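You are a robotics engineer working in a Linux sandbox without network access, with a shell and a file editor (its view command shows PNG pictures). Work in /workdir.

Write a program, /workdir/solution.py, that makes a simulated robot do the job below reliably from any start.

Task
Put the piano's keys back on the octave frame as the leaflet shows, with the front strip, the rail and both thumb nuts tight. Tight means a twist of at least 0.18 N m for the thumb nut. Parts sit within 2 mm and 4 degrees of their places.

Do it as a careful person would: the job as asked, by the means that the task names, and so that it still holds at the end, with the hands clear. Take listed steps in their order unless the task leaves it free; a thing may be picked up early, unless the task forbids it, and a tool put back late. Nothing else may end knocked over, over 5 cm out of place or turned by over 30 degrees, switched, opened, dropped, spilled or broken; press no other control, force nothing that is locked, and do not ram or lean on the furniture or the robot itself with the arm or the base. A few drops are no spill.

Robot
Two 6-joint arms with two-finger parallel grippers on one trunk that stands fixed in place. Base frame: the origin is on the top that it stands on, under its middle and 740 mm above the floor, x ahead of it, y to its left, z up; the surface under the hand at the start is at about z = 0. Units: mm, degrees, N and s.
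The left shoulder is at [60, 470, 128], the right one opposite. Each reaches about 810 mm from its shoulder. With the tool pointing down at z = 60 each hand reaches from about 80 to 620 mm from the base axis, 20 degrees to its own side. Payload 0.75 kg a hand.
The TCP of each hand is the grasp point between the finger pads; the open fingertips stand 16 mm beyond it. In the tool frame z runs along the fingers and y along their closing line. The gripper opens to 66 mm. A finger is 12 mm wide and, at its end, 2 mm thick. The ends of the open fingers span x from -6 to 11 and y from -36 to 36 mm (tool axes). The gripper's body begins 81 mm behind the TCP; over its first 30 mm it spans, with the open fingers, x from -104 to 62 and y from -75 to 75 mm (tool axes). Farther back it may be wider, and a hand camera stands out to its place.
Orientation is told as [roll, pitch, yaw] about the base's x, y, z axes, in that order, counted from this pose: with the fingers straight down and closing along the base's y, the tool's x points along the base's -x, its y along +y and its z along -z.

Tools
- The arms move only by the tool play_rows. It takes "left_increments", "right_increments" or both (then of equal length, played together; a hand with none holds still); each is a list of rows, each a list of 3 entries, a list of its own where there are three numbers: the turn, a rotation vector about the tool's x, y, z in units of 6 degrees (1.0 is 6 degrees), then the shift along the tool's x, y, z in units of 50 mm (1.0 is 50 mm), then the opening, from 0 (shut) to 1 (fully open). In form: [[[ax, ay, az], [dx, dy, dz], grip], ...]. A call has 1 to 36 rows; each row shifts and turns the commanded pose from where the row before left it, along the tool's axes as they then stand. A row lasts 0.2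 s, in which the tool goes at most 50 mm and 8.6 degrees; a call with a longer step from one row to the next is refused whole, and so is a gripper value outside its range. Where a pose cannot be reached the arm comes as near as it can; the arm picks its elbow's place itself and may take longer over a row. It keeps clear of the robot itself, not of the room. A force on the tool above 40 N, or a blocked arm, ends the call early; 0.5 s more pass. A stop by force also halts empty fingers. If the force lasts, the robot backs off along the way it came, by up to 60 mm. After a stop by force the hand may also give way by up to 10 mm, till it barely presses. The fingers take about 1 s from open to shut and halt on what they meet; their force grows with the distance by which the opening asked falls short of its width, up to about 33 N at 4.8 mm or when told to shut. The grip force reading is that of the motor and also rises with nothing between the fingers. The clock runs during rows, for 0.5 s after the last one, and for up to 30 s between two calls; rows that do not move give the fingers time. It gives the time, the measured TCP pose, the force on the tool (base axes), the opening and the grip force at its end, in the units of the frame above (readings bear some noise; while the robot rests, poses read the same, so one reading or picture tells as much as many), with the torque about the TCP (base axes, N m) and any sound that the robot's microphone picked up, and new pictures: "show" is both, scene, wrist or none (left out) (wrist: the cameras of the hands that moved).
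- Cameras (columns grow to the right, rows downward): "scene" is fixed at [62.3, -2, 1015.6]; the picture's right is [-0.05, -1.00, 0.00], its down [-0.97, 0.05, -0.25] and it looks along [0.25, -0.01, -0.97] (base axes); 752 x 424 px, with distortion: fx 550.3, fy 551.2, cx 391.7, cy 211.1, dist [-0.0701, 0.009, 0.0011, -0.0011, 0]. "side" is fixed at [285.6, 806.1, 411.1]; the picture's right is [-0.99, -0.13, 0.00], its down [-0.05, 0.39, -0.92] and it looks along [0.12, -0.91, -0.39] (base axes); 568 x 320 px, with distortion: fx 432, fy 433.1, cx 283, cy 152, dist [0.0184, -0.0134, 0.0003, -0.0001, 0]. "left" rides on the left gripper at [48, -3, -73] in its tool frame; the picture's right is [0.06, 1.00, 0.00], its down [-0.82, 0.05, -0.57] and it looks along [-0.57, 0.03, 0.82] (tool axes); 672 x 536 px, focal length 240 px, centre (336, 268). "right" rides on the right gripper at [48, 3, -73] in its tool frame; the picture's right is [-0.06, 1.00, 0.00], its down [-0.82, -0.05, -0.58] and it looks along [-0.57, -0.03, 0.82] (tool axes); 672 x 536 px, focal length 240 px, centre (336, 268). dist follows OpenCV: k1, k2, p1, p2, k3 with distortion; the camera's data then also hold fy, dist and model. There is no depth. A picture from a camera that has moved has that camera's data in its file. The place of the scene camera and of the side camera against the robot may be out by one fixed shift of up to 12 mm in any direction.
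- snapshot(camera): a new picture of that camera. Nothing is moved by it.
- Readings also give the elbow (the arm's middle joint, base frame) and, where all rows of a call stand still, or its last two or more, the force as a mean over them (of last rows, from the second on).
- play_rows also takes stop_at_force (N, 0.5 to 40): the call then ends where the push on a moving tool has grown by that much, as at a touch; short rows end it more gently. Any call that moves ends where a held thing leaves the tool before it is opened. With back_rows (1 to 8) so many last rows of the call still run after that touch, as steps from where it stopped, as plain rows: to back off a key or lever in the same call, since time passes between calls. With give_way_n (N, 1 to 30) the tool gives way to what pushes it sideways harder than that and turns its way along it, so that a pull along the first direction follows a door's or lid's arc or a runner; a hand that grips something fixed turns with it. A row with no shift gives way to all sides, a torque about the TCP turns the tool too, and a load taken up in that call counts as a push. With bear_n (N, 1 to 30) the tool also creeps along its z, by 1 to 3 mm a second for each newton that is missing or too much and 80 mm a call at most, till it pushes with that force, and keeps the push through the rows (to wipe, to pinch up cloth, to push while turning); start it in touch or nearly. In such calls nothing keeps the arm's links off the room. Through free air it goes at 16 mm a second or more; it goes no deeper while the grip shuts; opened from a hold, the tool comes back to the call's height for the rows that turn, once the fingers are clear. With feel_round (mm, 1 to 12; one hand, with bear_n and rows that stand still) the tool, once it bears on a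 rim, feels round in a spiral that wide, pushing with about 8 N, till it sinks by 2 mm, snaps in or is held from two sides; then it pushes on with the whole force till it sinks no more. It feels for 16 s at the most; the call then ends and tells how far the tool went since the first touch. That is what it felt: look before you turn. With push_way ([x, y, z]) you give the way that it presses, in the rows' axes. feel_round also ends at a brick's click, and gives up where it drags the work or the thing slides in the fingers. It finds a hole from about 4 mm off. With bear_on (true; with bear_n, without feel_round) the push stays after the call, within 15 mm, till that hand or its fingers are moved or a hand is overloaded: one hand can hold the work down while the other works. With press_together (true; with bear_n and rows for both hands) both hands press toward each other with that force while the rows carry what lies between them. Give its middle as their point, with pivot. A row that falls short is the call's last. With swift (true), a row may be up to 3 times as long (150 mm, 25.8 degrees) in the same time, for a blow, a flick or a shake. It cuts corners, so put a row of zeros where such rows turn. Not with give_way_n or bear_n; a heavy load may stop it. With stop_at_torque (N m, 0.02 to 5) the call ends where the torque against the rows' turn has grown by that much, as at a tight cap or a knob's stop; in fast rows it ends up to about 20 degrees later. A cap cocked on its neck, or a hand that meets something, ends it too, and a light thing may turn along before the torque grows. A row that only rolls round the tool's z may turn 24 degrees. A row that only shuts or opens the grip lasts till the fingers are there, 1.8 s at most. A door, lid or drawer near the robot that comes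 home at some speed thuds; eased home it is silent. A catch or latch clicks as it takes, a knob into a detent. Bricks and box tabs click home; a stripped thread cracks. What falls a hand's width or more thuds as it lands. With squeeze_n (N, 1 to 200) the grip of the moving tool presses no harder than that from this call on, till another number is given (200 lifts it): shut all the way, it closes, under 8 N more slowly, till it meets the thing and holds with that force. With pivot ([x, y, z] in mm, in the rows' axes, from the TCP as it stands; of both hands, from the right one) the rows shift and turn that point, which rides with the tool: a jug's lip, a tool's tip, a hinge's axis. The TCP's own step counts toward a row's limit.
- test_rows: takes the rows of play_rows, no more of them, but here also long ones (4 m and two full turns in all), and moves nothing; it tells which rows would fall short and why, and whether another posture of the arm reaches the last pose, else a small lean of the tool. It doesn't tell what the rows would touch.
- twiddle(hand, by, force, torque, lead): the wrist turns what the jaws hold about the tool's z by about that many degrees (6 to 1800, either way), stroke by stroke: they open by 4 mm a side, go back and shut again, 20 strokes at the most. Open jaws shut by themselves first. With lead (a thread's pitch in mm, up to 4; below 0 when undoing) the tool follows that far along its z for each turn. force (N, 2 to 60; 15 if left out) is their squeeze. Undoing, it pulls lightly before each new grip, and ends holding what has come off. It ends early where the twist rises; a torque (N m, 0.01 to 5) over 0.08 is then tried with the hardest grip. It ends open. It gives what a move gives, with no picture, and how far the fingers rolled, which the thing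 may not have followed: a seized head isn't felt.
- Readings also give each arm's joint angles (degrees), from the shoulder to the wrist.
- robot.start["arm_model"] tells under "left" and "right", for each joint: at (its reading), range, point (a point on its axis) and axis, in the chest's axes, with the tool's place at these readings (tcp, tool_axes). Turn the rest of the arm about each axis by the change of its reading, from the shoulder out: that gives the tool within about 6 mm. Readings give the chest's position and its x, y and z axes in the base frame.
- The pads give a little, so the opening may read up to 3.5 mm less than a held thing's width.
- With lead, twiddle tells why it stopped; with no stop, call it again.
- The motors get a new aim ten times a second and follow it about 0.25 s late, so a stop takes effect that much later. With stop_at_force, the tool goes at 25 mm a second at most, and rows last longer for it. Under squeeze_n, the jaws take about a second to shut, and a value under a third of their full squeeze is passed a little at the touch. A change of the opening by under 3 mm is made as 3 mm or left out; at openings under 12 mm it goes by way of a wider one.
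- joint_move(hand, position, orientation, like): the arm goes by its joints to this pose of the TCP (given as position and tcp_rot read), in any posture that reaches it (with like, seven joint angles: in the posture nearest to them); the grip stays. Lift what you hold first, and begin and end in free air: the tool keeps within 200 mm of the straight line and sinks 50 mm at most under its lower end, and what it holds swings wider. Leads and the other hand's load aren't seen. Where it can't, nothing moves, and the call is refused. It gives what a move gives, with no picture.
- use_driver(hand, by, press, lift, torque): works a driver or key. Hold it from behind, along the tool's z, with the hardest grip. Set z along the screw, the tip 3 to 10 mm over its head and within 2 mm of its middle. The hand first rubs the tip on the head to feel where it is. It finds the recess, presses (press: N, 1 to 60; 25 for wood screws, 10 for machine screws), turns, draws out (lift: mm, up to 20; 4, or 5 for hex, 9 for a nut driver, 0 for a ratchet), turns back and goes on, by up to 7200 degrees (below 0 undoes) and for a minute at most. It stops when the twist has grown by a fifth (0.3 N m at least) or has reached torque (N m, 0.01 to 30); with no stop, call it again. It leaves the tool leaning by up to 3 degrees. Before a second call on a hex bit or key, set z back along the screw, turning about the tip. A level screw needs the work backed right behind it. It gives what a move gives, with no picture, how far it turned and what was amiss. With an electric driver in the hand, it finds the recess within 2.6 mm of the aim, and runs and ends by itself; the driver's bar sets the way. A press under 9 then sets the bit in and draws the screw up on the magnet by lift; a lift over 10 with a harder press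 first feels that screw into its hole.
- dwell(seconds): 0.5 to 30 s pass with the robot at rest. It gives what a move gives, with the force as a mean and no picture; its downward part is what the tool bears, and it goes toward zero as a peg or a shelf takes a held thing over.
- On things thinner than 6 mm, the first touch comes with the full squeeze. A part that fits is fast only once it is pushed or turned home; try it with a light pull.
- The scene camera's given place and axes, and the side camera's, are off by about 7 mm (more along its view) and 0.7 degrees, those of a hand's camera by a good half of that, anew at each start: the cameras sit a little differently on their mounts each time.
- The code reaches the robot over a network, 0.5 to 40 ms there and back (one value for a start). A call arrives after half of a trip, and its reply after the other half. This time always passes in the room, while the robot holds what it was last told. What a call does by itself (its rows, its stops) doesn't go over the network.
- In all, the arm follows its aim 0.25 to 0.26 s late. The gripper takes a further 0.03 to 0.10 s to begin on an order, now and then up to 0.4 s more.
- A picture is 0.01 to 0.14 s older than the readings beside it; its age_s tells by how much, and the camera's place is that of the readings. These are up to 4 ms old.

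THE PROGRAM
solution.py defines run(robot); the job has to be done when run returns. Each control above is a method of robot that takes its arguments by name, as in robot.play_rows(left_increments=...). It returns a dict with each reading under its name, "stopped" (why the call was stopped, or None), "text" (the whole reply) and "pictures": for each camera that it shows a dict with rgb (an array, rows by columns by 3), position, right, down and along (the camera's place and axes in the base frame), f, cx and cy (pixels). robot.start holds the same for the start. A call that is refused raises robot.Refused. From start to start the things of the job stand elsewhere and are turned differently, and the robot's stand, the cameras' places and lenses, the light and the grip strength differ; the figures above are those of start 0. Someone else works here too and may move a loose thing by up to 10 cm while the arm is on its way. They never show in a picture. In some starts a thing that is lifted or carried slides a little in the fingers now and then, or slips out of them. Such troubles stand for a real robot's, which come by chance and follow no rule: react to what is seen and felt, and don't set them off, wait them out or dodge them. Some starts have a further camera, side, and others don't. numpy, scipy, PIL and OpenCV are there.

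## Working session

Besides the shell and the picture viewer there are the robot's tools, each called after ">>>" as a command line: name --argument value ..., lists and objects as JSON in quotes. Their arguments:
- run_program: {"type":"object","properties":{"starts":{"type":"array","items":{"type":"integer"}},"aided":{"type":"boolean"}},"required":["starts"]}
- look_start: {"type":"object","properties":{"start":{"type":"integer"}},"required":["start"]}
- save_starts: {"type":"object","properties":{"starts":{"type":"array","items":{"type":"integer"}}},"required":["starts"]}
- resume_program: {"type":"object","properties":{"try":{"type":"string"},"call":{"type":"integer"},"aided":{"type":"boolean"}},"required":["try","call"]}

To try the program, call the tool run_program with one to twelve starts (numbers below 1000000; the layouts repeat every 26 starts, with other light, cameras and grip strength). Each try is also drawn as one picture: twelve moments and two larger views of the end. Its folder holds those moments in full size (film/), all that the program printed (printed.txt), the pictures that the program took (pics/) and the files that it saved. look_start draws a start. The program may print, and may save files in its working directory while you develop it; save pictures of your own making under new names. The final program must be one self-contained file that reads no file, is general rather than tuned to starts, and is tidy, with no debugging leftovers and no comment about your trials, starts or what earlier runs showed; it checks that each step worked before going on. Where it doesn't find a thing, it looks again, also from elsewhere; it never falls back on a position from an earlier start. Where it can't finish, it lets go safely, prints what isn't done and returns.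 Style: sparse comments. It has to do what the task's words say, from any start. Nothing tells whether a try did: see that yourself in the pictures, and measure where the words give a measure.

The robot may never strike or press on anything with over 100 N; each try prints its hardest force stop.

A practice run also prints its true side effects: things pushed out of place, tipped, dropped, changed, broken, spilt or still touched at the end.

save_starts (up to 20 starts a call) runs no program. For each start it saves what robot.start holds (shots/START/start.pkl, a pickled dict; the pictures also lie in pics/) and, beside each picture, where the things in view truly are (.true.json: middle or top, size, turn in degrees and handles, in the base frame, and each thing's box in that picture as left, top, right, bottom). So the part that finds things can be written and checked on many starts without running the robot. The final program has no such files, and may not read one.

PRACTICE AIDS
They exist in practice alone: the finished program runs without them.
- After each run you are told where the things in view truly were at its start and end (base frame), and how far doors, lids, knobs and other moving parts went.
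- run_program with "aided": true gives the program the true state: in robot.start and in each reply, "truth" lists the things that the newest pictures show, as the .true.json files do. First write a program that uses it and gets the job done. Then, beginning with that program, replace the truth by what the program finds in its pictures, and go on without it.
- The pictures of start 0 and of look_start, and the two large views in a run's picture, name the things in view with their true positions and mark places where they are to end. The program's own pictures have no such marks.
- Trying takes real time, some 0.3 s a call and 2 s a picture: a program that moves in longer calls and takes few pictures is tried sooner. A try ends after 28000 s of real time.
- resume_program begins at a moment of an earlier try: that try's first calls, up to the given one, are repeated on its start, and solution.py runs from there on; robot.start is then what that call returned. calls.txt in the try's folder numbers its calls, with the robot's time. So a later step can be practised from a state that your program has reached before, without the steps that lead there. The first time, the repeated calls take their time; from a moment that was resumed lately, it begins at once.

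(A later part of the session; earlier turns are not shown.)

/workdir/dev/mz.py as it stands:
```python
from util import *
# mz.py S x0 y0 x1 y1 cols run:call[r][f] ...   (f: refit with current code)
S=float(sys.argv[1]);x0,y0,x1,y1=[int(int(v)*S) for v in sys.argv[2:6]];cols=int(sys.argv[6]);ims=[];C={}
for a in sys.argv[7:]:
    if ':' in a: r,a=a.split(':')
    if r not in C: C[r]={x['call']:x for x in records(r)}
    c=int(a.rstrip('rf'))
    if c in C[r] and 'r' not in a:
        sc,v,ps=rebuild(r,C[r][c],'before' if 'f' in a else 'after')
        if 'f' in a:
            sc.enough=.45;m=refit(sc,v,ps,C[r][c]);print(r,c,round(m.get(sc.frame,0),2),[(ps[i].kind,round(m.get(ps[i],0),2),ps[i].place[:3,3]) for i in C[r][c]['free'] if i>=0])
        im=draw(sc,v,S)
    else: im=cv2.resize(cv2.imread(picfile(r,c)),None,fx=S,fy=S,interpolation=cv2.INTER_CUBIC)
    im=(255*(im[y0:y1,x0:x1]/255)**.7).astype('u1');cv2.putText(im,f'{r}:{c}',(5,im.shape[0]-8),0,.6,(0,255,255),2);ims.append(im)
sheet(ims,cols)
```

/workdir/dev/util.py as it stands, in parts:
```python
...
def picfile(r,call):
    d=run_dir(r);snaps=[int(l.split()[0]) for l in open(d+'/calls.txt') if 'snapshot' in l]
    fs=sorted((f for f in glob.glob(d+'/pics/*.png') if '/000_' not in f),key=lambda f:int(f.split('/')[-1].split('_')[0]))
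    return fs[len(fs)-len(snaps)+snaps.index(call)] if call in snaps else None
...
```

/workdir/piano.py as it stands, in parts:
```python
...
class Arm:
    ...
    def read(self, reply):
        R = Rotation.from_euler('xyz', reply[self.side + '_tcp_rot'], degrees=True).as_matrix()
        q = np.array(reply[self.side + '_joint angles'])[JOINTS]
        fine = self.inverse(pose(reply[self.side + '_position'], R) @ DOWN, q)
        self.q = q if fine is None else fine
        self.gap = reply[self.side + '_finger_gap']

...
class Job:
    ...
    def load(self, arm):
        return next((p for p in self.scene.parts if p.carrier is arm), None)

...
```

>>> run_program --starts '[0,1,3,9,10,13,26,27]' --aided true

```text
start 0: the program ran to its end; ended at 413 s after 279 calls; force stops 1, the hardest at 44 N; side effects: none; picture: runs/030_start0/film.png
truly, at the start (base frame, mm): octave frame middle [302.0, -34.0, 48.0], turned -89.0 degrees; red-dot key middle [312.0, 281.0, 22.0], turned -89.0 degrees; black piano key middle [327.0, -292.0, 28.0], turned -89.0 degrees; orange-dot key middle [324.0, -194.0, 22.0], turned -89.0 degrees; black piano key middle [328.0, -334.0, 28.0], turned -89.0 degrees; yellow-dot key middle [315.0, 181.0, 22.0], turned -89.0 degrees; green-dot key middle [325.0, -244.0, 22.0], turned -89.0 degrees; black piano key middle [329.0, -376.0, 28.0], turned -89.0 degrees; blue-dot key middle [311.0, 331.0, 22.0], turned -89.0 degrees; black piano key middle [446.0, -275.0, 28.0], turned 1.0 degrees; purple-dot key middle [316.0, 131.0, 22.0], turned -89.0 degrees; black piano key middle [488.0, -274.0, 28.0], turned 1.0 degrees; pink-dot key middle [314.0, 231.0, 22.0], turned -89.0 degrees; front strip middle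 [464.0, 234.0, 25.0], turned -89.0 degrees; key rail middle [470.0, -30.0, 19.0], turned -89.0 degrees; thumb nut middle [188.0, 263.0, 21.0], turned -89.0 degrees
truly, at the end (base frame, mm): octave frame middle [302.0, -34.0, 48.0], turned -89.0 degrees; red-dot key middle [314.0, 261.0, 23.0], turned -83.0 degrees; black piano key middle [327.0, -292.0, 28.0], turned -89.0 degrees; orange-dot key middle [326.0, -206.0, 22.0], turned -178.0 degrees; black piano key middle [329.0, -355.0, 18.0], turned -40.0 degrees; yellow-dot key middle [313.0, 136.0, 42.0], turned -89.0 degrees; green-dot key middle [317.0, -169.0, 23.0], turned -103.0 degrees; black piano key middle [331.0, -326.0, 24.0], turned -88.0 degrees; blue-dot key middle [309.0, 322.0, 22.0], turned -82.0 degrees; black piano key middle [445.0, -275.0, 28.0], turned 1.0 degrees; purple-dot key middle [315.0, 130.0, 22.0], turned -89.0 degrees; black piano key middle [488.0, -274.0, 28.0], turned 1.0 degrees; pink-dot key middle [314.0, 233.0, 30.0], turned -76.0 degrees; front strip middle [421.0, 191.0, 25.0], turned -89.0 degrees; key rail middle [467.0, -30.0, 19.0], turned -96.0 degrees; thumb nut middle [190.0, 259.0, 21.0], turned -85.0 degrees
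|D?38|G|black?62|nut|black|F?96|black|nut|C|stri|rail|black|B?171|E?181|stri|nut calls 215 t 413 real 745

start 1: the program ran to its end; ended at 322 s after 195 calls; force stops 3, the hardest at 48 N; side effects: none; picture: runs/030_start1/film.png
truly, at the start (base frame, mm): octave frame middle [302.0, -30.0, 48.0], turned -93.0 degrees; red-dot key middle [338.0, 284.0, 22.0], turned -93.0 degrees; black piano key middle [307.0, -288.0, 28.0], turned -93.0 degrees; orange-dot key middle [311.0, -190.0, 22.0], turned -93.0 degrees; black piano key middle [304.0, -330.0, 28.0], turned -93.0 degrees; yellow-dot key middle [332.0, 184.0, 22.0], turned -93.0 degrees; green-dot key middle [309.0, -240.0, 22.0], turned -93.0 degrees; black piano key middle [302.0, -372.0, 28.0], turned -93.0 degrees; blue-dot key middle [341.0, 334.0, 22.0], turned -93.0 degrees; black piano key middle [426.0, -281.0, 28.0], turned -3.0 degrees; purple-dot key middle [330.0, 134.0, 22.0], turned -93.0 degrees; black piano key middle [468.0, -283.0, 28.0], turned -3.0 degrees; pink-dot key middle [335.0, 234.0, 22.0], turned -93.0 degrees; front strip middle [485.0, 226.0, 25.0], turned -93.0 degrees; key rail middle [470.0, -39.0, 19.0], turned -93.0 degrees; thumb nut middle [212.0, 276.0, 21.0], turned -93.0 degrees
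truly, at the end (base frame, mm): octave frame middle [302.0, -30.0, 48.0], turned -93.0 degrees; red-dot key middle [341.0, 311.0, 23.0], turned -88.0 degrees; black piano key middle [311.0, -243.0, 48.0], turned -93.0 degrees; orange-dot key middle [313.0, -190.0, 22.0], turned -95.0 degrees; black piano key middle [312.0, -280.0, 28.0], turned -94.0 degrees; yellow-dot key middle [332.0, 185.0, 22.0], turned -93.0 degrees; green-dot key middle [309.0, -240.0, 22.0], turned -93.0 degrees; black piano key middle [302.0, -372.0, 28.0], turned -93.0 degrees; blue-dot key middle [341.0, 335.0, 22.0], turned -93.0 degrees; black piano key middle [426.0, -273.0, 28.0], turned -11.0 degrees; purple-dot key middle [330.0, 136.0, 22.0], turned -93.0 degrees; black piano key middle [466.0, -282.0, 28.0], turned -9.0 degrees; pink-dot key middle [316.0, 234.0, 20.0], turned 12.0 degrees; front strip middle [482.0, 208.0, 18.0], turned -90.0 degrees; key rail middle [470.0, -40.0, 19.0], turned -93.0 degrees; thumb nut middle [213.0, 275.0, 21.0], turned -95.0 degrees
|E|C?39|black?50|B?61|black|black|black|strip?122|A|D|rail|black|nut calls 195 t 322 real 572

start 3: the program ran to its end; ended at 410 s after 221 calls; force stops 1, the hardest at 46 N; side effects: none; picture: runs/030_start3/film.png
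truly, at the start (base frame, mm): octave frame middle [311.0, 25.0, 48.0], turned -91.0 degrees; red-dot key middle [334.0, 339.0, 22.0], turned -91.0 degrees; black piano key middle [326.0, -233.0, 28.0], turned -91.0 degrees; orange-dot key middle [326.0, -135.0, 22.0], turned -91.0 degrees; black piano key middle [325.0, -275.0, 28.0], turned -91.0 degrees; yellow-dot key middle [332.0, 239.0, 22.0], turned -91.0 degrees; green-dot key middle [325.0, -185.0, 22.0], turned -91.0 degrees; black piano key middle [324.0, -317.0, 28.0], turned -91.0 degrees; blue-dot key middle [335.0, 389.0, 22.0], turned -91.0 degrees; black piano key middle [445.0, -221.0, 28.0], turned -1.0 degrees; purple-dot key middle [332.0, 189.0, 22.0], turned -91.0 degrees; black piano key middle [487.0, -222.0, 28.0], turned -1.0 degrees; pink-dot key middle [333.0, 289.0, 22.0], turned -91.0 degrees; front strip middle [483.0, 287.0, 25.0], turned -91.0 degrees; key rail middle [479.0, 22.0, 19.0], turned -91.0 degrees; thumb nut middle [198.0, 339.0, 21.0], turned -131.0 degrees
truly, at the end (base frame, mm): octave frame middle [311.0, 25.0, 48.0], turned -91.0 degrees; red-dot key middle [334.0, 339.0, 22.0], turned -91.0 degrees; black piano key middle [316.0, -212.0, 28.0], turned -82.0 degrees; orange-dot key middle [312.0, -121.0, 22.0], turned -80.0 degrees; black piano key middle [325.0, -275.0, 28.0], turned -91.0 degrees; yellow-dot key middle [334.0, 239.0, 22.0], turned -91.0 degrees; green-dot key middle [331.0, -174.0, 22.0], turned -91.0 degrees; black piano key middle [322.0, -317.0, 18.0], turned 90.0 degrees; blue-dot key middle [340.0, 367.0, 21.0], turned -178.0 degrees; black piano key middle [448.0, -197.0, 18.0], turned 168.0 degrees; purple-dot key middle [333.0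, 171.0, 22.0], turned -91.0 degrees; black piano key middle [487.0, -222.0, 28.0], turned -2.0 degrees; pink-dot key middle [335.0, 288.0, 22.0], turned -90.0 degrees; front strip middle [474.0, 281.0, 25.0], turned -88.0 degrees; key rail middle [477.0, 24.0, 19.0], turned -91.0 degrees; thumb nut middle [209.0, 328.0, 21.0], turned -125.0 degrees
|black|stri|A|black|nut?73|G?83|E|black|black?114|rail|nut|F|B|black?179|D|stri|nut|nut calls 221 t 410 real 672

start 9: the program ran to its end; ended at 374 s after 217 calls; force stops 1, the hardest at 48 N; side effects: none; picture: runs/030_start9/film.png
truly, at the start (base frame, mm): octave frame middle [301.0, -18.0, 48.0], turned -93.0 degrees; red-dot key middle [332.0, 296.0, 22.0], turned -93.0 degrees; black piano key middle [308.0, -277.0, 28.0], turned -92.0 degrees; orange-dot key middle [312.0, -179.0, 22.0], turned -93.0 degrees; black piano key middle [306.0, -319.0, 28.0], turned -92.0 degrees; yellow-dot key middle [328.0, 196.0, 22.0], turned -93.0 degrees; green-dot key middle [309.0, -229.0, 22.0], turned -93.0 degrees; black piano key middle [305.0, -361.0, 28.0], turned -92.0 degrees; blue-dot key middle [334.0, 346.0, 22.0], turned -93.0 degrees; black piano key middle [428.0, -268.0, 28.0], turned -2.0 degrees; purple-dot key middle [326.0, 146.0, 22.0], turned -93.0 degrees; black piano key middle [470.0, -270.0, 28.0], turned -2.0 degrees; pink-dot key middle [330.0, 246.0, 22.0], turned -93.0 degrees; front strip middle [480.0, 239.0, 25.0], turned -93.0 degrees; key rail middle [468.0, -26.0, 19.0], turned -93.0 degrees; thumb nut middle [207.0, 286.0, 21.0], turned -93.0 degrees
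truly, at the end (base frame, mm): octave frame middle [301.0, -18.0, 48.0], turned -93.0 degrees; red-dot key middle [326.0, 244.0, 42.0], turned -82.0 degrees; black piano key middle [309.0, -260.0, 28.0], turned -94.0 degrees; orange-dot key middle [311.0, -183.0, 22.0], turned -93.0 degrees; black piano key middle [306.0, -319.0, 28.0], turned -93.0 degrees; yellow-dot key middle [328.0, 198.0, 22.0], turned -93.0 degrees; green-dot key middle [309.0, -230.0, 22.0], turned -94.0 degrees; black piano key middle [305.0, -362.0, 28.0], turned -93.0 degrees; blue-dot key middle [335.0, 326.0, 22.0], turned -91.0 degrees; black piano key middle [428.0, -268.0, 28.0], turned -3.0 degrees; purple-dot key middle [329.0, 174.0, 21.0], turned -3.0 degrees; black piano key middle [469.0, -270.0, 28.0], turned -2.0 degrees; pink-dot key middle [329.0, 248.0, 22.0], turned -92.0 degrees; front strip middle [442.0, 203.0, 25.0], turned -94.0 degrees; key rail middle [466.0, -26.0, 19.0], turned -93.0 degrees; thumb nut middle [210.0, 285.0, 21.0], turned -95.0 degrees
|nut|G|A?51|B|black|stri|C?102|black|black|black|nut|black|D|rail|F|stri|nut|nut calls 217 t 374 real 643

start 10: the program ran to its end; ended at 411 s after 194 calls; force stops 0; side effects: none; picture: runs/030_start10/film.png
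truly, at the start (base frame, mm): octave frame middle [294.0, 91.0, 48.0], turned -93.0 degrees; red-dot key middle [331.0, 404.0, 22.0], turned -93.0 degrees; black piano key middle [297.0, -168.0, 28.0], turned -93.0 degrees; orange-dot key middle [302.0, -70.0, 22.0], turned -93.0 degrees; black piano key middle [294.0, -210.0, 28.0], turned -93.0 degrees; yellow-dot key middle [324.0, 305.0, 22.0], turned -93.0 degrees; green-dot key middle [299.0, -120.0, 22.0], turned -93.0 degrees; black piano key middle [292.0, -252.0, 28.0], turned -93.0 degrees; blue-dot key middle [334.0, 454.0, 22.0], turned -93.0 degrees; black piano key middle [417.0, -161.0, 28.0], turned -3.0 degrees; purple-dot key middle [321.0, 255.0, 22.0], turned -93.0 degrees; black piano key middle [459.0, -163.0, 28.0], turned -3.0 degrees; pink-dot key middle [327.0, 354.0, 22.0], turned -93.0 degrees; front strip middle [477.0, 345.0, 25.0], turned -93.0 degrees; key rail middle [461.0, 81.0, 19.0], turned -93.0 degrees; thumb nut middle [205.0, 397.0, 21.0], turned -93.0 degrees
truly, at the end (base frame, mm): octave frame middle [294.0, 91.0, 48.0], turned -93.0 degrees; red-dot key middle [336.0, 406.0, 22.0], turned -91.0 degrees; black piano key middle [293.0, -164.0, 28.0], turned -100.0 degrees; orange-dot key middle [302.0, -70.0, 22.0], turned -93.0 degrees; black piano key middle [295.0, -225.0, 18.0], turned 85.0 degrees; yellow-dot key middle [317.0, 251.0, 22.0], turned -92.0 degrees; green-dot key middle [298.0, -117.0, 22.0], turned -94.0 degrees; black piano key middle [292.0, -252.0, 28.0], turned -93.0 degrees; blue-dot key middle [333.0, 429.0, 22.0], turned -93.0 degrees; black piano key middle [417.0, -163.0, 28.0], turned -4.0 degrees; purple-dot key middle [307.0,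 220.0, 21.0], turned -3.0 degrees; black piano key middle [460.0, -163.0, 28.0], turned -4.0 degrees; pink-dot key middle [331.0, 354.0, 22.0], turned -92.0 degrees; front strip middle [445.0, 296.0, 18.0], turned -100.0 degrees; key rail middle [462.0, 81.0, 19.0], turned -94.0 degrees; thumb nut middle [205.0, 397.0, 21.0], turned -93.0 degrees
|rail|black|strip?53|G|C?78|black?89|A?100|black|F|black|B|black|nut?172|E calls 194 t 411 real 693

start 13: the program ran to its end; ended at 396 s after 212 calls; force stops 0; side effects: none; picture: runs/030_start13/film.png
truly, at the start (base frame, mm): octave frame middle [266.0, 24.0, 48.0], turned -96.0 degrees; red-dot key middle [316.0, 336.0, 22.0], turned -96.0 degrees; black piano key middle [259.0, -235.0, 28.0], turned -96.0 degrees; orange-dot key middle [268.0, -137.0, 22.0], turned -96.0 degrees; black piano key middle [255.0, -276.0, 28.0], turned -96.0 degrees; yellow-dot key middle [306.0, 236.0, 22.0], turned -96.0 degrees; green-dot key middle [263.0, -187.0, 22.0], turned -96.0 degrees; black piano key middle [251.0, -318.0, 28.0], turned -96.0 degrees; blue-dot key middle [321.0, 385.0, 22.0], turned -96.0 degrees; black piano key middle [379.0, -233.0, 28.0], turned -6.0 degrees; purple-dot key middle [301.0, 186.0, 22.0], turned -96.0 degrees; black piano key middle [421.0, -237.0, 28.0], turned -6.0 degrees; pink-dot key middle [311.0, 286.0, 22.0], turned -96.0 degrees; front strip middle [460.0, 271.0, 25.0], turned -96.0 degrees; key rail middle [433.0, 7.0, 19.0], turned -96.0 degrees; thumb nut middle [190.0, 333.0, 21.0], turned -96.0 degrees
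truly, at the end (base frame, mm): octave frame middle [266.0, 24.0, 48.0], turned -96.0 degrees; red-dot key middle [315.0, 323.0, 22.0], turned -96.0 degrees; black piano key middle [261.0, -216.0, 18.0], turned 85.0 degrees; orange-dot key middle [272.0, -135.0, 22.0], turned -93.0 degrees; black piano key middle [254.0, -280.0, 28.0], turned -96.0 degrees; yellow-dot key middle [306.0, 236.0, 22.0], turned -96.0 degrees; green-dot key middle [264.0, -186.0, 22.0], turned -96.0 degrees; black piano key middle [251.0, -318.0, 28.0], turned -96.0 degrees; blue-dot key middle [321.0, 386.0, 22.0], turned -96.0 degrees; black piano key middle [395.0, -204.0, 18.0], turned 165.0 degrees; purple-dot key middle [298.0, 167.0, 21.0], turned -11.0 degrees; black piano key middle [426.0, -217.0, 18.0], turned 164.0 degrees; pink-dot key middle [303.0, 235.0, 42.0], turned -96.0 degrees; front strip middle [420.0, 241.0, 25.0], turned -95.0 degrees; key rail middle [433.0, 8.0, 19.0], turned -95.0 degrees; thumb nut middle [191.0, 333.0, 21.0], turned -99.0 degrees
|nut|B?39|black?50|A?61|C|black|G|black?104|nut|black|stri|F|rail|D|stri|nut|nut calls 212 t 396 real 687

start 26: the program ran to its end; ended at 416 s after 220 calls; force stops 0; side effects: none; picture: runs/030_start26/film.png
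truly, at the start (base frame, mm): octave frame middle [302.0, -35.0, 48.0], turned -89.0 degrees; red-dot key middle [313.0, 281.0, 22.0], turned -89.0 degrees; black piano key middle [327.0, -292.0, 28.0], turned -89.0 degrees; orange-dot key middle [324.0, -194.0, 22.0], turned -89.0 degrees; black piano key middle [328.0, -334.0, 28.0], turned -89.0 degrees; yellow-dot key middle [315.0, 181.0, 22.0], turned -89.0 degrees; green-dot key middle [325.0, -244.0, 22.0], turned -89.0 degrees; black piano key middle [329.0, -376.0, 28.0], turned -89.0 degrees; blue-dot key middle [311.0, 331.0, 22.0], turned -89.0 degrees; black piano key middle [446.0, -275.0, 28.0], turned 1.0 degrees; purple-dot key middle [316.0, 131.0, 22.0], turned -89.0 degrees; black piano key middle [488.0, -274.0, 28.0], turned 1.0 degrees; pink-dot key middle [314.0, 231.0, 22.0], turned -89.0 degrees; front strip middle [464.0, 234.0, 25.0], turned -89.0 degrees; key rail middle [470.0, -31.0, 19.0], turned -89.0 degrees; thumb nut middle [188.0, 263.0, 21.0], turned -89.0 degrees
truly, at the end (base frame, mm): octave frame middle [302.0, -35.0, 48.0], turned -89.0 degrees; red-dot key middle [311.0, 310.0, 23.0], turned -86.0 degrees; black piano key middle [327.0, -292.0, 28.0], turned -89.0 degrees; orange-dot key middle [325.0, -193.0, 22.0], turned -89.0 degrees; black piano key middle [328.0, -336.0, 28.0], turned -89.0 degrees; yellow-dot key middle [316.0, 158.0, 22.0], turned -88.0 degrees; green-dot key middle [329.0, -227.0, 22.0], turned -87.0 degrees; black piano key middle [329.0, -381.0, 18.0], turned 90.0 degrees; blue-dot key middle [312.0, 330.0, 22.0], turned -91.0 degrees; black piano key middle [433.0, -237.0, 28.0], turned -11.0 degrees; purple-dot key middle [317.0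, 132.0, 22.0], turned -88.0 degrees; black piano key middle [488.0, -274.0, 28.0], turned 1.0 degrees; pink-dot key middle [310.0, 223.0, 22.0], turned -82.0 degrees; front strip middle [453.0, 224.0, 25.0], turned -85.0 degrees; key rail middle [433.0, -33.0, 19.0], turned -89.0 degrees; thumb nut middle [185.0, 238.0, 25.0], turned 0.0 degrees
|black|rail|nut|black?60|stri|black|black|A|black|G|D|nut|F|B|C?189|E|stri|nut calls 220 t 416 real 667

start 27: the program ran to its end; ended at 380 s after 269 calls; force stops 1, the hardest at 49 N; side effects: none; picture: runs/030_start27/film.png
truly, at the start (base frame, mm): octave frame middle [302.0, -30.0, 48.0], turned -93.0 degrees; red-dot key middle [338.0, 284.0, 22.0], turned -93.0 degrees; black piano key middle [307.0, -288.0, 28.0], turned -93.0 degrees; orange-dot key middle [311.0, -190.0, 22.0], turned -93.0 degrees; black piano key middle [304.0, -330.0, 28.0], turned -93.0 degrees; yellow-dot key middle [332.0, 184.0, 22.0], turned -93.0 degrees; green-dot key middle [309.0, -240.0, 22.0], turned -93.0 degrees; black piano key middle [302.0, -372.0, 28.0], turned -93.0 degrees; blue-dot key middle [341.0, 334.0, 22.0], turned -93.0 degrees; black piano key middle [426.0, -281.0, 28.0], turned -3.0 degrees; purple-dot key middle [330.0, 134.0, 22.0], turned -93.0 degrees; black piano key middle [468.0, -283.0, 28.0], turned -3.0 degrees; pink-dot key middle [335.0, 234.0, 22.0], turned -93.0 degrees; front strip middle [485.0, 226.0, 25.0], turned -93.0 degrees; key rail middle [470.0, -39.0, 19.0], turned -93.0 degrees; thumb nut middle [212.0, 276.0, 21.0], turned -93.0 degrees
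truly, at the end (base frame, mm): octave frame middle [302.0, -30.0, 48.0], turned -93.0 degrees; red-dot key middle [337.0, 203.0, 20.0], turned 173.0 degrees; black piano key middle [312.0, -224.0, 28.0], turned -94.0 degrees; orange-dot key middle [332.0, -167.0, 22.0], turned -91.0 degrees; black piano key middle [304.0, -330.0, 28.0], turned -93.0 degrees; yellow-dot key middle [332.0, 163.0, 22.0], turned -82.0 degrees; green-dot key middle [307.0, -192.0, 22.0], turned -88.0 degrees; black piano key middle [301.0, -387.0, 18.0], turned 86.0 degrees; blue-dot key middle [333.0, 314.0, 22.0], turned -86.0 degrees; black piano key middle [438.0, -241.0, 18.0], turned 160.0 degrees; purple-dot key middle [329.0, 129.0, 22.0], turned -83.0 degrees; black piano key middle [462.0, -277.0, 28.0], turned -11.0 degrees; pink-dot key middle [336.0, 236.0, 22.0], turned -94.0 degrees; front strip middle [484.0, 207.0, 18.0], turned -92.0 degrees; key rail middle [468.0, -40.0, 19.0], turned -94.0 degrees; thumb nut middle [212.0, 276.0, 21.0], turned -93.0 degrees
|strip?37|nut|A|rail|C?81|nut|E|F|black?131|black|black|G|black?173|black|nut|nut calls 205 t 380 real 690
```

```bash
cd /workdir; grep -h "zone" runs/030_start0/log.txt | grep -v "no ik" | sed 's/^\[[0-9]*\] zone //; s/  */ /g' | cut -c1-190 | awk 'NR<=40' ; python - <<'E'
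import re,glob,collections
d=collections.defaultdict(lambda:[0,0]);bad=[]
for f in sorted(glob.glob('/workdir/runs/030_*/log.txt')):
    for l in open(f):
        m=re.match(r"\[(\d+)\] DROP (\w+) (\d) .* found (.*) side",l)
        if m:
            ok=f"'{m[2]}'" in m[4];d[m[3]][ok]+=1;d['w' if len(m[2])==1 else m[2]][ok]+=1
            if not ok: bad.append(f"{f.split('/')[-2].replace('start','')}:{m[1]}r/{m[2]}{m[3]}")
print(dict(d));print(*bad)
E
```

```text
130 -30 -180 [ 29.1 -32.2 159.6 1.9 53.9 -148.7] left hand would fall short: row 3, 4 (row 3: the arm would meet the robot's body; short by 8.0 mm and 0.0 degrees; no clear posture reaches t
130 -30 -135 [ 29.1 -32.2 159.6 1.9 53.9 -103.6] left hand would fall short: row 3, 4 (row 3: the arm would meet the robot's body; short by 25.0 mm and 0.0 degrees; no clear posture reaches 
130 -30 -90 [ 29.1 -32.2 159.5 1.9 53.9 -58.6] left hand would fall short: row 3, 4 (row 3: the arm would meet the robot's body; short by 22.0 mm and 0.0 degrees; no clear posture reaches th
130 -30 -45 [ 29.1 -32.2 159.5 1.9 53.9 -13.7] left hand would fall short: row 4 (row 4: the arm would meet the robot's body; short by 45.0 mm and 0.0 degrees; no clear posture reaches the l
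130 -30 0 [ 29.1 -32.2 159.5 2.0 53.9 31.3] left hand would fall short: row 3, 4 (row 3: the arm would meet the robot's body; short by 16.0 mm and 0.0 degrees; no clear posture reaches the l
130 -30 45 [ 29.1 -32.2 159.5 2.0 53.9 76.3] left hand would fall short: row 3, 4 (row 3: the arm would meet the robot's body; short by 26.0 mm and 0.0 degrees; no clear posture reaches the 
130 -30 90 [ 29.0 -32.2 159.5 2.0 53.9 121.2] left hand would fall short: row 3, 4 (row 3: the arm would meet the robot's body; short by 17.0 mm and 0.0 degrees; no clear posture reaches the
130 -30 135 [ 29.0 -32.2 159.6 2.0 53.8 166.3] left hand would fall short: row 4 (row 4: the arm would meet the robot's body; short by 36.0 mm and 0.0 degrees; no clear posture reaches the l
130 10 -180 [-11.0 -32.2 159.5 2.0 53.8 171.3] left hand would fall short: row 4 (row 4: the arm would meet the robot's body; short by 35.0 mm and 0.0 degrees; no clear posture reaches the l
130 10 -135 [ -10.9 -32.2 159.5 1.9 53.9 -143.7] left hand would fall short: row 3, 4 (row 3: the arm would meet the robot's body; short by 14.0 mm and 0.0 degrees; no clear posture reaches 
130 10 -90 [-10.9 -32.2 159.5 1.9 53.9 -98.6] left hand would fall short: row 3, 4 (row 3: the arm would meet the robot's body; short by 24.0 mm and 0.0 degrees; no clear posture reaches the
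130 10 -45 [-10.9 -32.2 159.5 1.9 53.9 -53.6] left hand would fall short: row 3, 4 (row 3: the arm would meet the robot's body; short by 13.0 mm and 0.0 degrees; no clear posture reaches the
130 10 0 [-10.9 -32.2 159.5 1.9 53.9 -8.7] left hand would fall short: row 4 (row 4: the arm would meet the robot's body; short by 21.0 mm and 0.0 degrees; no clear posture reaches the last 
130 10 45 [-10.9 -32.2 159.5 2.0 53.9 36.3] left hand would fall short: row 3, 4 (row 3: the arm would meet the robot's body; short by 20.0 mm and 0.0 degrees; no clear posture reaches the l
130 10 90 [-11.0 -32.2 159.5 2.0 53.9 81.2] left hand would fall short: row 3, 4 (row 3: the arm would meet the robot's body; short by 24.0 mm and 0.0 degrees; no clear posture reaches the l
130 10 135 [-11.0 -32.2 159.5 2.0 53.9 126.2] left hand would fall short: row 3, 4 (row 3: the arm would meet the robot's body; short by 9.0 mm and 0.0 degrees; no clear posture reaches the 
150 -30 -180 [ 29.1 -26.9 156.4 1.9 51.7 -148.7] left hand would fall short: row 4 (row 4: the arm would meet the robot's body; short by 34.0 mm and 0.0 degrees; no clear posture reaches the
150 -30 -135 [ 29.1 -26.9 156.4 1.9 51.7 -103.6] left hand would fall short: row 3, 4 (row 3: the arm would meet the robot's body; short by 6.0 mm and 0.0 degrees; no clear posture reaches t
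150 -30 -90 [ 29.1 -26.9 156.4 1.9 51.8 -58.6] left hand would fall short: row 3, 4 (row 3: the arm would meet the robot's body; short by 4.0 mm and 0.0 degrees; no clear posture reaches the
150 -30 -45 [ 29.1 -26.9 156.4 1.9 51.8 -13.7] every row is in reach
150 -30 0 [ 29.1 -26.9 156.4 2.0 51.8 31.3] left hand would fall short: row 4 (row 4: the arm would meet the robot's body; short by 44.0 mm and 0.0 degrees; no clear posture reaches the last
150 -30 45 [ 29.1 -26.9 156.4 2.0 51.7 76.3] left hand would fall short: row 3, 4 (row 3: the arm would meet the robot's body; short by 8.0 mm and 0.0 degrees; no clear posture reaches the l
150 -30 90 [ 29.0 -26.9 156.4 2.0 51.7 121.2] left hand would fall short: row 4 (row 4: the arm would meet the robot's body; short by 55.0 mm and 0.0 degrees; no clear posture reaches the la
150 -30 135 [ 29.0 -26.9 156.4 2.0 51.7 166.3] every row is in reach
150 10 -180 [-11.0 -26.9 156.4 2.0 51.7 171.3] every row is in reach
150 10 -135 [ -10.9 -26.9 156.4 1.9 51.7 -143.7] left hand would fall short: row 4 (row 4: the arm would meet the robot's body; short by 54.0 mm and 0.0 degrees; no clear posture reaches the
150 10 -90 [-10.9 -26.9 156.4 1.9 51.7 -98.6] left hand would fall short: row 3, 4 (row 3: the arm would meet the robot's body; short by 6.0 mm and 0.0 degrees; no clear posture reaches the 
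150 10 -45 [-10.9 -26.9 156.4 1.9 51.8 -53.6] left hand would fall short: row 4 (row 4: the arm would meet the robot's body; short by 46.0 mm and 0.0 degrees; no clear posture reaches the la
150 10 0 [-10.9 -26.8 156.4 1.9 51.8 -8.7] every row is in reach
150 10 45 [-10.9 -26.8 156.3 2.0 51.8 36.3] left hand would fall short: row 4 (row 4: the arm would meet the robot's body; short by 59.0 mm and 0.0 degrees; no clear posture reaches the last
150 10 90 [-10.9 -26.8 156.4 2.0 51.7 81.3] left hand would fall short: row 3, 4 (row 3: the arm would meet the robot's body; short by 5.0 mm and 0.0 degrees; no clear posture reaches the la
150 10 135 [-11.0 -26.9 156.4 2.0 51.7 126.2] left hand would fall short: row 4 (row 4: the arm would meet the robot's body; short by 42.0 mm and 0.0 degrees; no clear posture reaches the la
170 -30 -180 [ 29.1 -22.1 153.0 1.9 50.3 -148.7] every row is in reach
170 -30 -135 [ 29.1 -22.1 153.0 1.9 50.3 -103.6] left hand would fall short: row 4 (row 4: the arm would meet the robot's body; short by 31.0 mm and 0.0 degrees; no clear posture reaches the
170 -30 -90 [ 29.1 -22.1 153.0 1.9 50.3 -58.6] left hand would fall short: row 4 (row 4: the arm would meet the robot's body; short by 22.0 mm and 0.0 degrees; no clear posture reaches the l
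170 -30 -45 [ 29.1 -22.1 153.0 1.9 50.3 -13.6] every row is in reach
170 -30 0 [ 29.1 -22.1 153.0 2.0 50.3 31.3] every row is in reach
170 -30 45 [ 29.1 -22.1 153.0 2.0 50.3 76.3] left hand would fall short: row 4 (row 4: the arm would meet the robot's body; short by 34.0 mm and 0.0 degrees; no clear posture reaches the las
170 -30 90 [ 29.1 -22.1 153.0 2.0 50.3 121.3] left hand would fall short: row 4 (row 4: the arm would meet the robot's body; short by 22.0 mm and 0.0 degrees; no clear posture reaches the la
170 -30 135 [ 29.1 -22.1 153.0 2.0 50.3 166.3] every row is in reach
{'5': [9, 27], 'w': [15, 32], '6': [14, 16], 'black': [10, 28], '4': [5, 21], 'nut': [2, 22], '3': [2, 36], 'strip': [3, 10], 'rail': [0, 8]}
030_0:38r/D5 030_0:62r/black6 030_0:96r/F6 030_0:171r/B4 030_0:181r/E6 030_1:39r/C4 030_1:50r/black6 030_1:61r/B6 030_1:122r/strip5 030_10:53r/strip5 030_10:78r/C3 030_10:89r/black5 030_10:100r/A6 030_10:172r/nut5 030_13:39r/B6 030_13:50r/black6 030_13:61r/A6 030_13:104r/black6 030_26:60r/black5 030_26:189r/C4 030_27:37r/strip5 030_27:81r/C6 030_27:131r/black5 030_27:173r/black6 030_3:73r/nut4 030_3:83r/G3 030_3:114r/black6 030_3:179r/black5 030_9:51r/A4 030_9:102r/C6
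```

```bash
cd /workdir; grep -h "zone" runs/030_start0/log.txt | grep -v "no ik" | sed 's/^\[[0-9]*\] zone //; s/  */ /g; s/\[.* \([-0-9.]*\)\]/\1/; s/left hand.*short by/ short/; s/mm and.*//; s/every row.*/ok/' | awk 'NR>40' | tr '\n' '|'; python - <<'E'
import pickle,numpy as np
s=pickle.load(open('/workdir/shots/0/start.pkl','rb'));m=s['arm_model']['left'];print(m)
E
python dev/mz.py 0.7 0 0 672 536 3 030_0:38r 62r 96r 171r 181r 030_1:39r 50r 61r 122r
```

```text
170 10 -180 171.3 ok|170 10 -135 -1.0 degrees about the base axes)|170 10 -90 -1.0 degrees about the base axes)|170 10 -45 0.0 degrees about the base axes)|170 10 0 -8.7 ok|170 10 45 0.0 degrees about the base axes)|170 10 90 0.0 degrees about the base axes)|170 10 135 126.3 ok|190 -30 -180 -148.7 ok|190 -30 -135 -103.6 ok|190 -30 -90 -58.6 ok|190 -30 -45 -13.6 ok|190 -30 0 31.3 ok|190 -30 45 76.3 ok|190 -30 90 121.3 ok|190 -30 135 166.3 ok|190 10 -180 171.3 ok|190 10 -135 -143.7 ok|190 10 -90 -98.6 ok|190 10 -45 -53.6 ok|190 10 0 -8.7 ok|190 10 45 36.3 ok|190 10 90 81.3 ok|190 10 135 126.3 ok|{'at': [54.8, 32.77, 0.0, 42.58, 0.05, 106.05, 54.37], 'range': [[-175.0, 175.0], [-104.0, 70.0], [0.0, 0.0], [2.0, 178.0], [-175.0, 175.0], [-105.0, 126.0], [-175.0, 175.0]], 'point': [[60.0, 470.0, -48.0], [60.0, 470.0, 0.0], [60.0, 470.0, 0.0], [182.4, 296.4, 220.1], [294.0, 138.3, 270.7], [349.7, 59.2, 296.0], [348.2, 61.2, 191.2]], 'axis': [[0.0, 0.0, -1.0], [0.8172, 0.5764, 0.0], [0.0, 0.0, 0.0], [0.8172, 0.5764, 0.0], [-0.5576, 0.7906, -0.2529], [0.8173, 0.5762, -0.0009], [0.0148, -0.0194, 0.9997]], 'slides': [False, False, False, False, False, False, False], 'tcp': [346.9, 63.1, 96.3], 'tool_axes': [[-0.9999, 0.007, 0.0141], [0.0073, 0.9998, 0.0193], [-0.014, 0.0194, -0.9997]]}[ WARN:0@0.309] global loadsave.cpp:275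 findDecoder imread_(''): can't open/read file: check file path/integrity
Traceback (most recent call last):
  File "/workdir/dev/mz.py", line 13, in <module>
    else: im=cv2.resize(cv2.imread(picfile(r,c)),None,fx=S,fy=S,interpolation=cv2.INTER_CUBIC)
             ~~~~~~~~~~^^^^^^^^^^^^^^^^^^^^^^^^^^^^^^^^^^^^^^^^^^^^^^^^^^^^^^^^^^^^^^^^^^^^^^^
cv2.error: OpenCV(4.12.0) /io/opencv/modules/imgproc/src/resize.cpp:4208: error: (-215:Assertion failed) !ssize.empty() in function 'resize'
```

View /workdir/tmp/a.jpg

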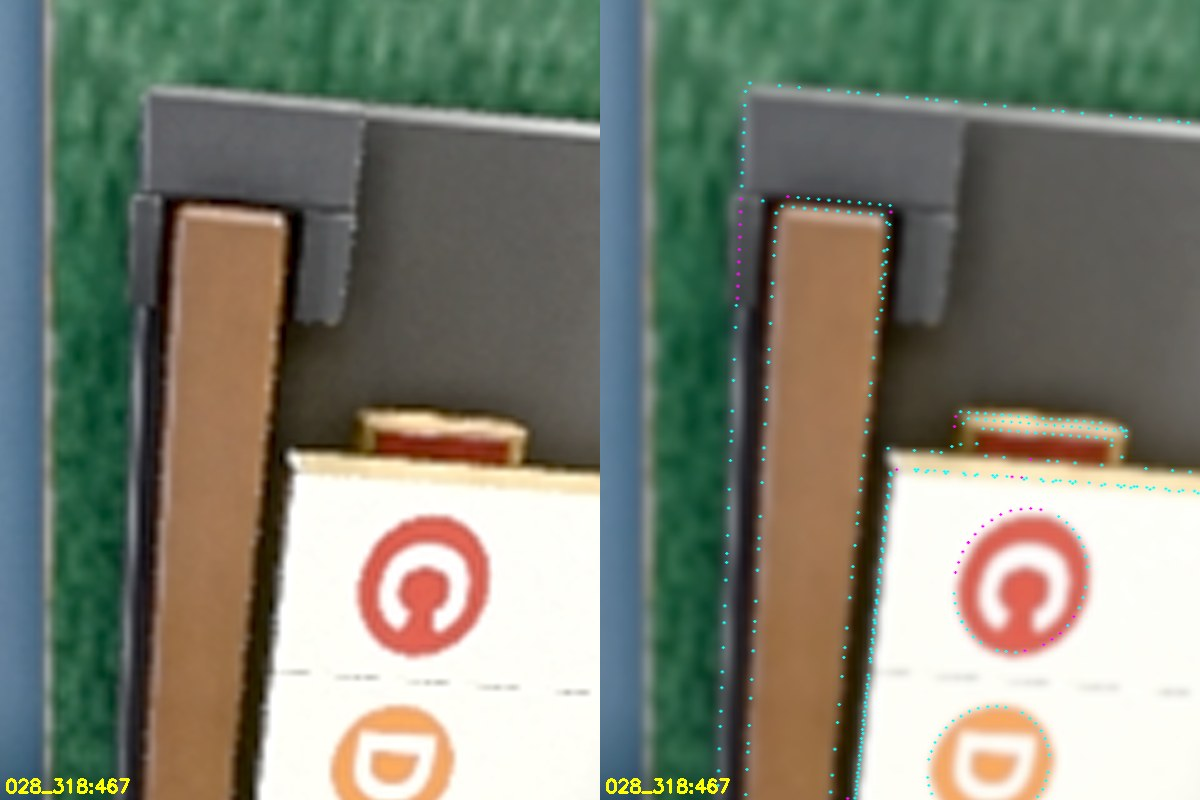

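```bash
cd /workdir; python - <<'E'
s=open('dev/util.py').read()
s=s.replace("snaps=[int(l.split()[0]) for l in open(d+'/calls.txt') if 'snapshot' in l]","L=open(d+'/calls.txt').read().split('\\n');snaps=[int(l.split()[0])-sum('test_rows' in x for x in L[:i]) for i,l in enumerate(L) if 'snapshot' in l]")
open('dev/util.py','w').write(s)
E
python dev/mz.py 0.9 60 0 612 340 3 030_0:38r 62r 96r 171r 181r 030_1:39r 50r 61r 122r 030_10:53r 78r 172r 030_3:73r 030_26:189r 030_27:81r
```

```text
(no output)
```

View /workdir/tmp/a.jpg

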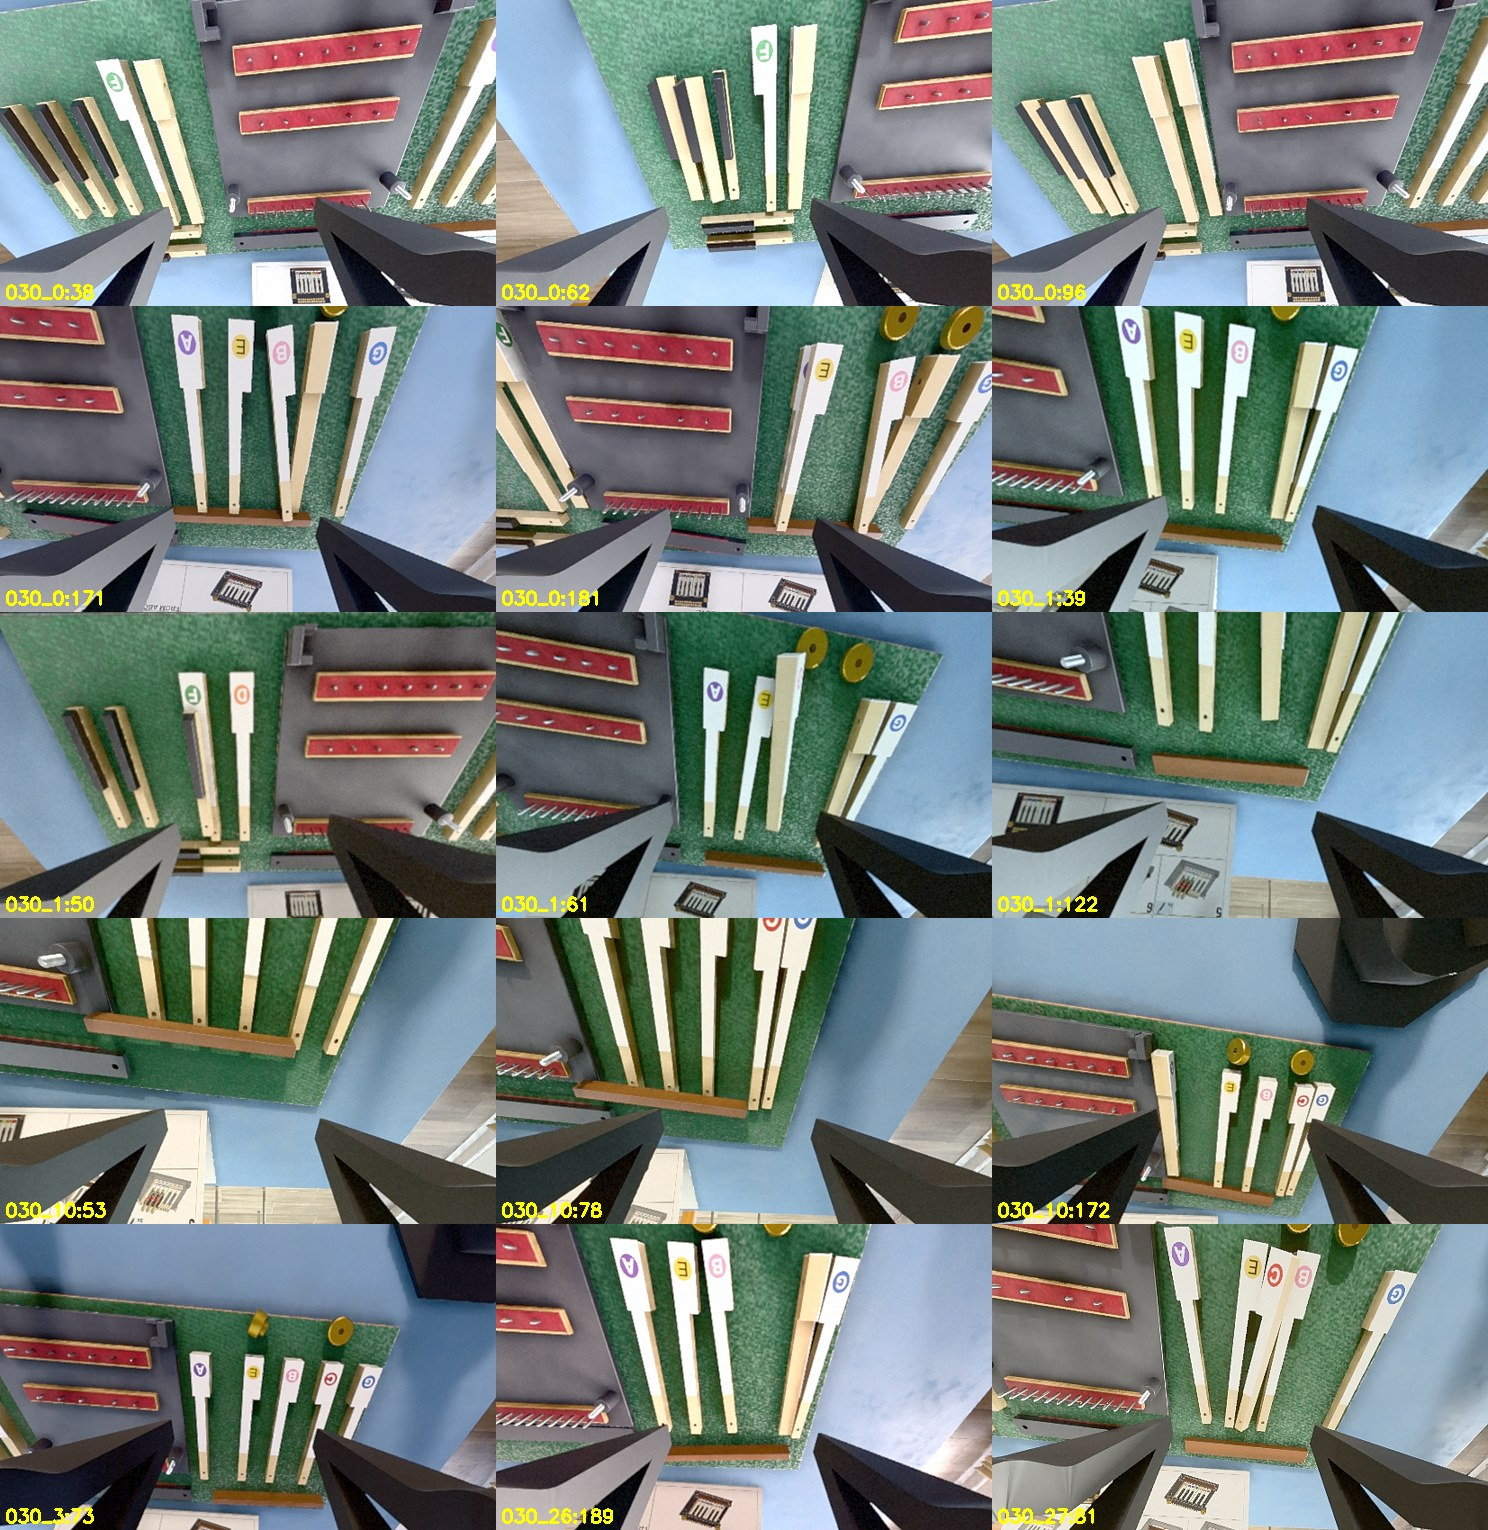

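```bash
cd /workdir; ls runs/030_start1/pics | head -8; ls runs/030_start1/pics | grep -c true; python - <<'E'
import pickle
s=pickle.load(open('/workdir/runs/030_start1/start.pkl','rb'));print(s.get('truth')[:3] if isinstance(s.get('truth'),list) else s.get('truth'))
E
grep -h DROP runs/030_start26/log.txt runs/030_start0/log.txt | grep -E "nut|strip" | sed 's/array//g; s/  */ /g' | cut -c1-150
```

```text
000_left.json
000_left.png
000_right.json
000_right.png
000_scene.json
000_scene.png
000_side.json
000_side.png
0
[{'name': 'octave frame', 'centre': [302.0, -30.0, 48.0], 'size': [236.0, 228.0, 71.0], 'yaw': -93.0, 'tilt': 0, 'foot_top_z': [12.0, 83.0]}, {'name': 'red-dot key', 'centre': [338.0, 284.0, 22.0], 'size': [22.0, 200.0, 20.0], 'yaw': -93.0, 'tilt': 0, 'foot_top_z': [12.0, 32.0]}, {'name': 'black piano key', 'centre': [307.0, -288.0, 28.0], 'size': [12.0, 148.0, 32.0], 'yaw': -93.0, 'tilt': 0, 'foot_top_z': [12.0, 44.0]}]
[49] DROP nut 4 [190.5 199.2 21.0] found [('nut', ([191.4, 199.1, 21.0]))] side left
[71] DROP strip 5 [463.2 233.9 24.9] found [('strip', ([453.1, 221.5, 24.9]))] side left
[155] DROP nut 4 [190.7 198.7 21.0] found [('nut', ([191.6, 199.8, 21.0]))] side left
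[209] DROP strip 4 [453.5 222.2 24.9] found [('strip', ([452.4, 223.4, 24.9]))] side left
[219] DROP nut 5 [188.6 263.8 21.0] found [('nut', ([178.7, 233.7, 21.0]))] side left
[73] DROP nut 4 [190.1 262.9 21.0] found [('nut', ([191.0, 260.5, 21.0]))] side left
[117] DROP nut 3 [190.2 261.2 21.0] found [('nut', ([192.1, 258.3, 21.0]))] side left
[137] DROP strip 6 [464.3 232.4 24.9] found [('strip', ([422.2, 188.6, 24.9]))] side left
[191] DROP strip 3 [421.6 188.7 24.9] found [('strip', ([419.8, 189.1, 24.9]))] side left
[201] DROP nut 6 [190.6 198.1 21.0] found [('nut', ([199.1, 190.6, 21.0]))] side left
```

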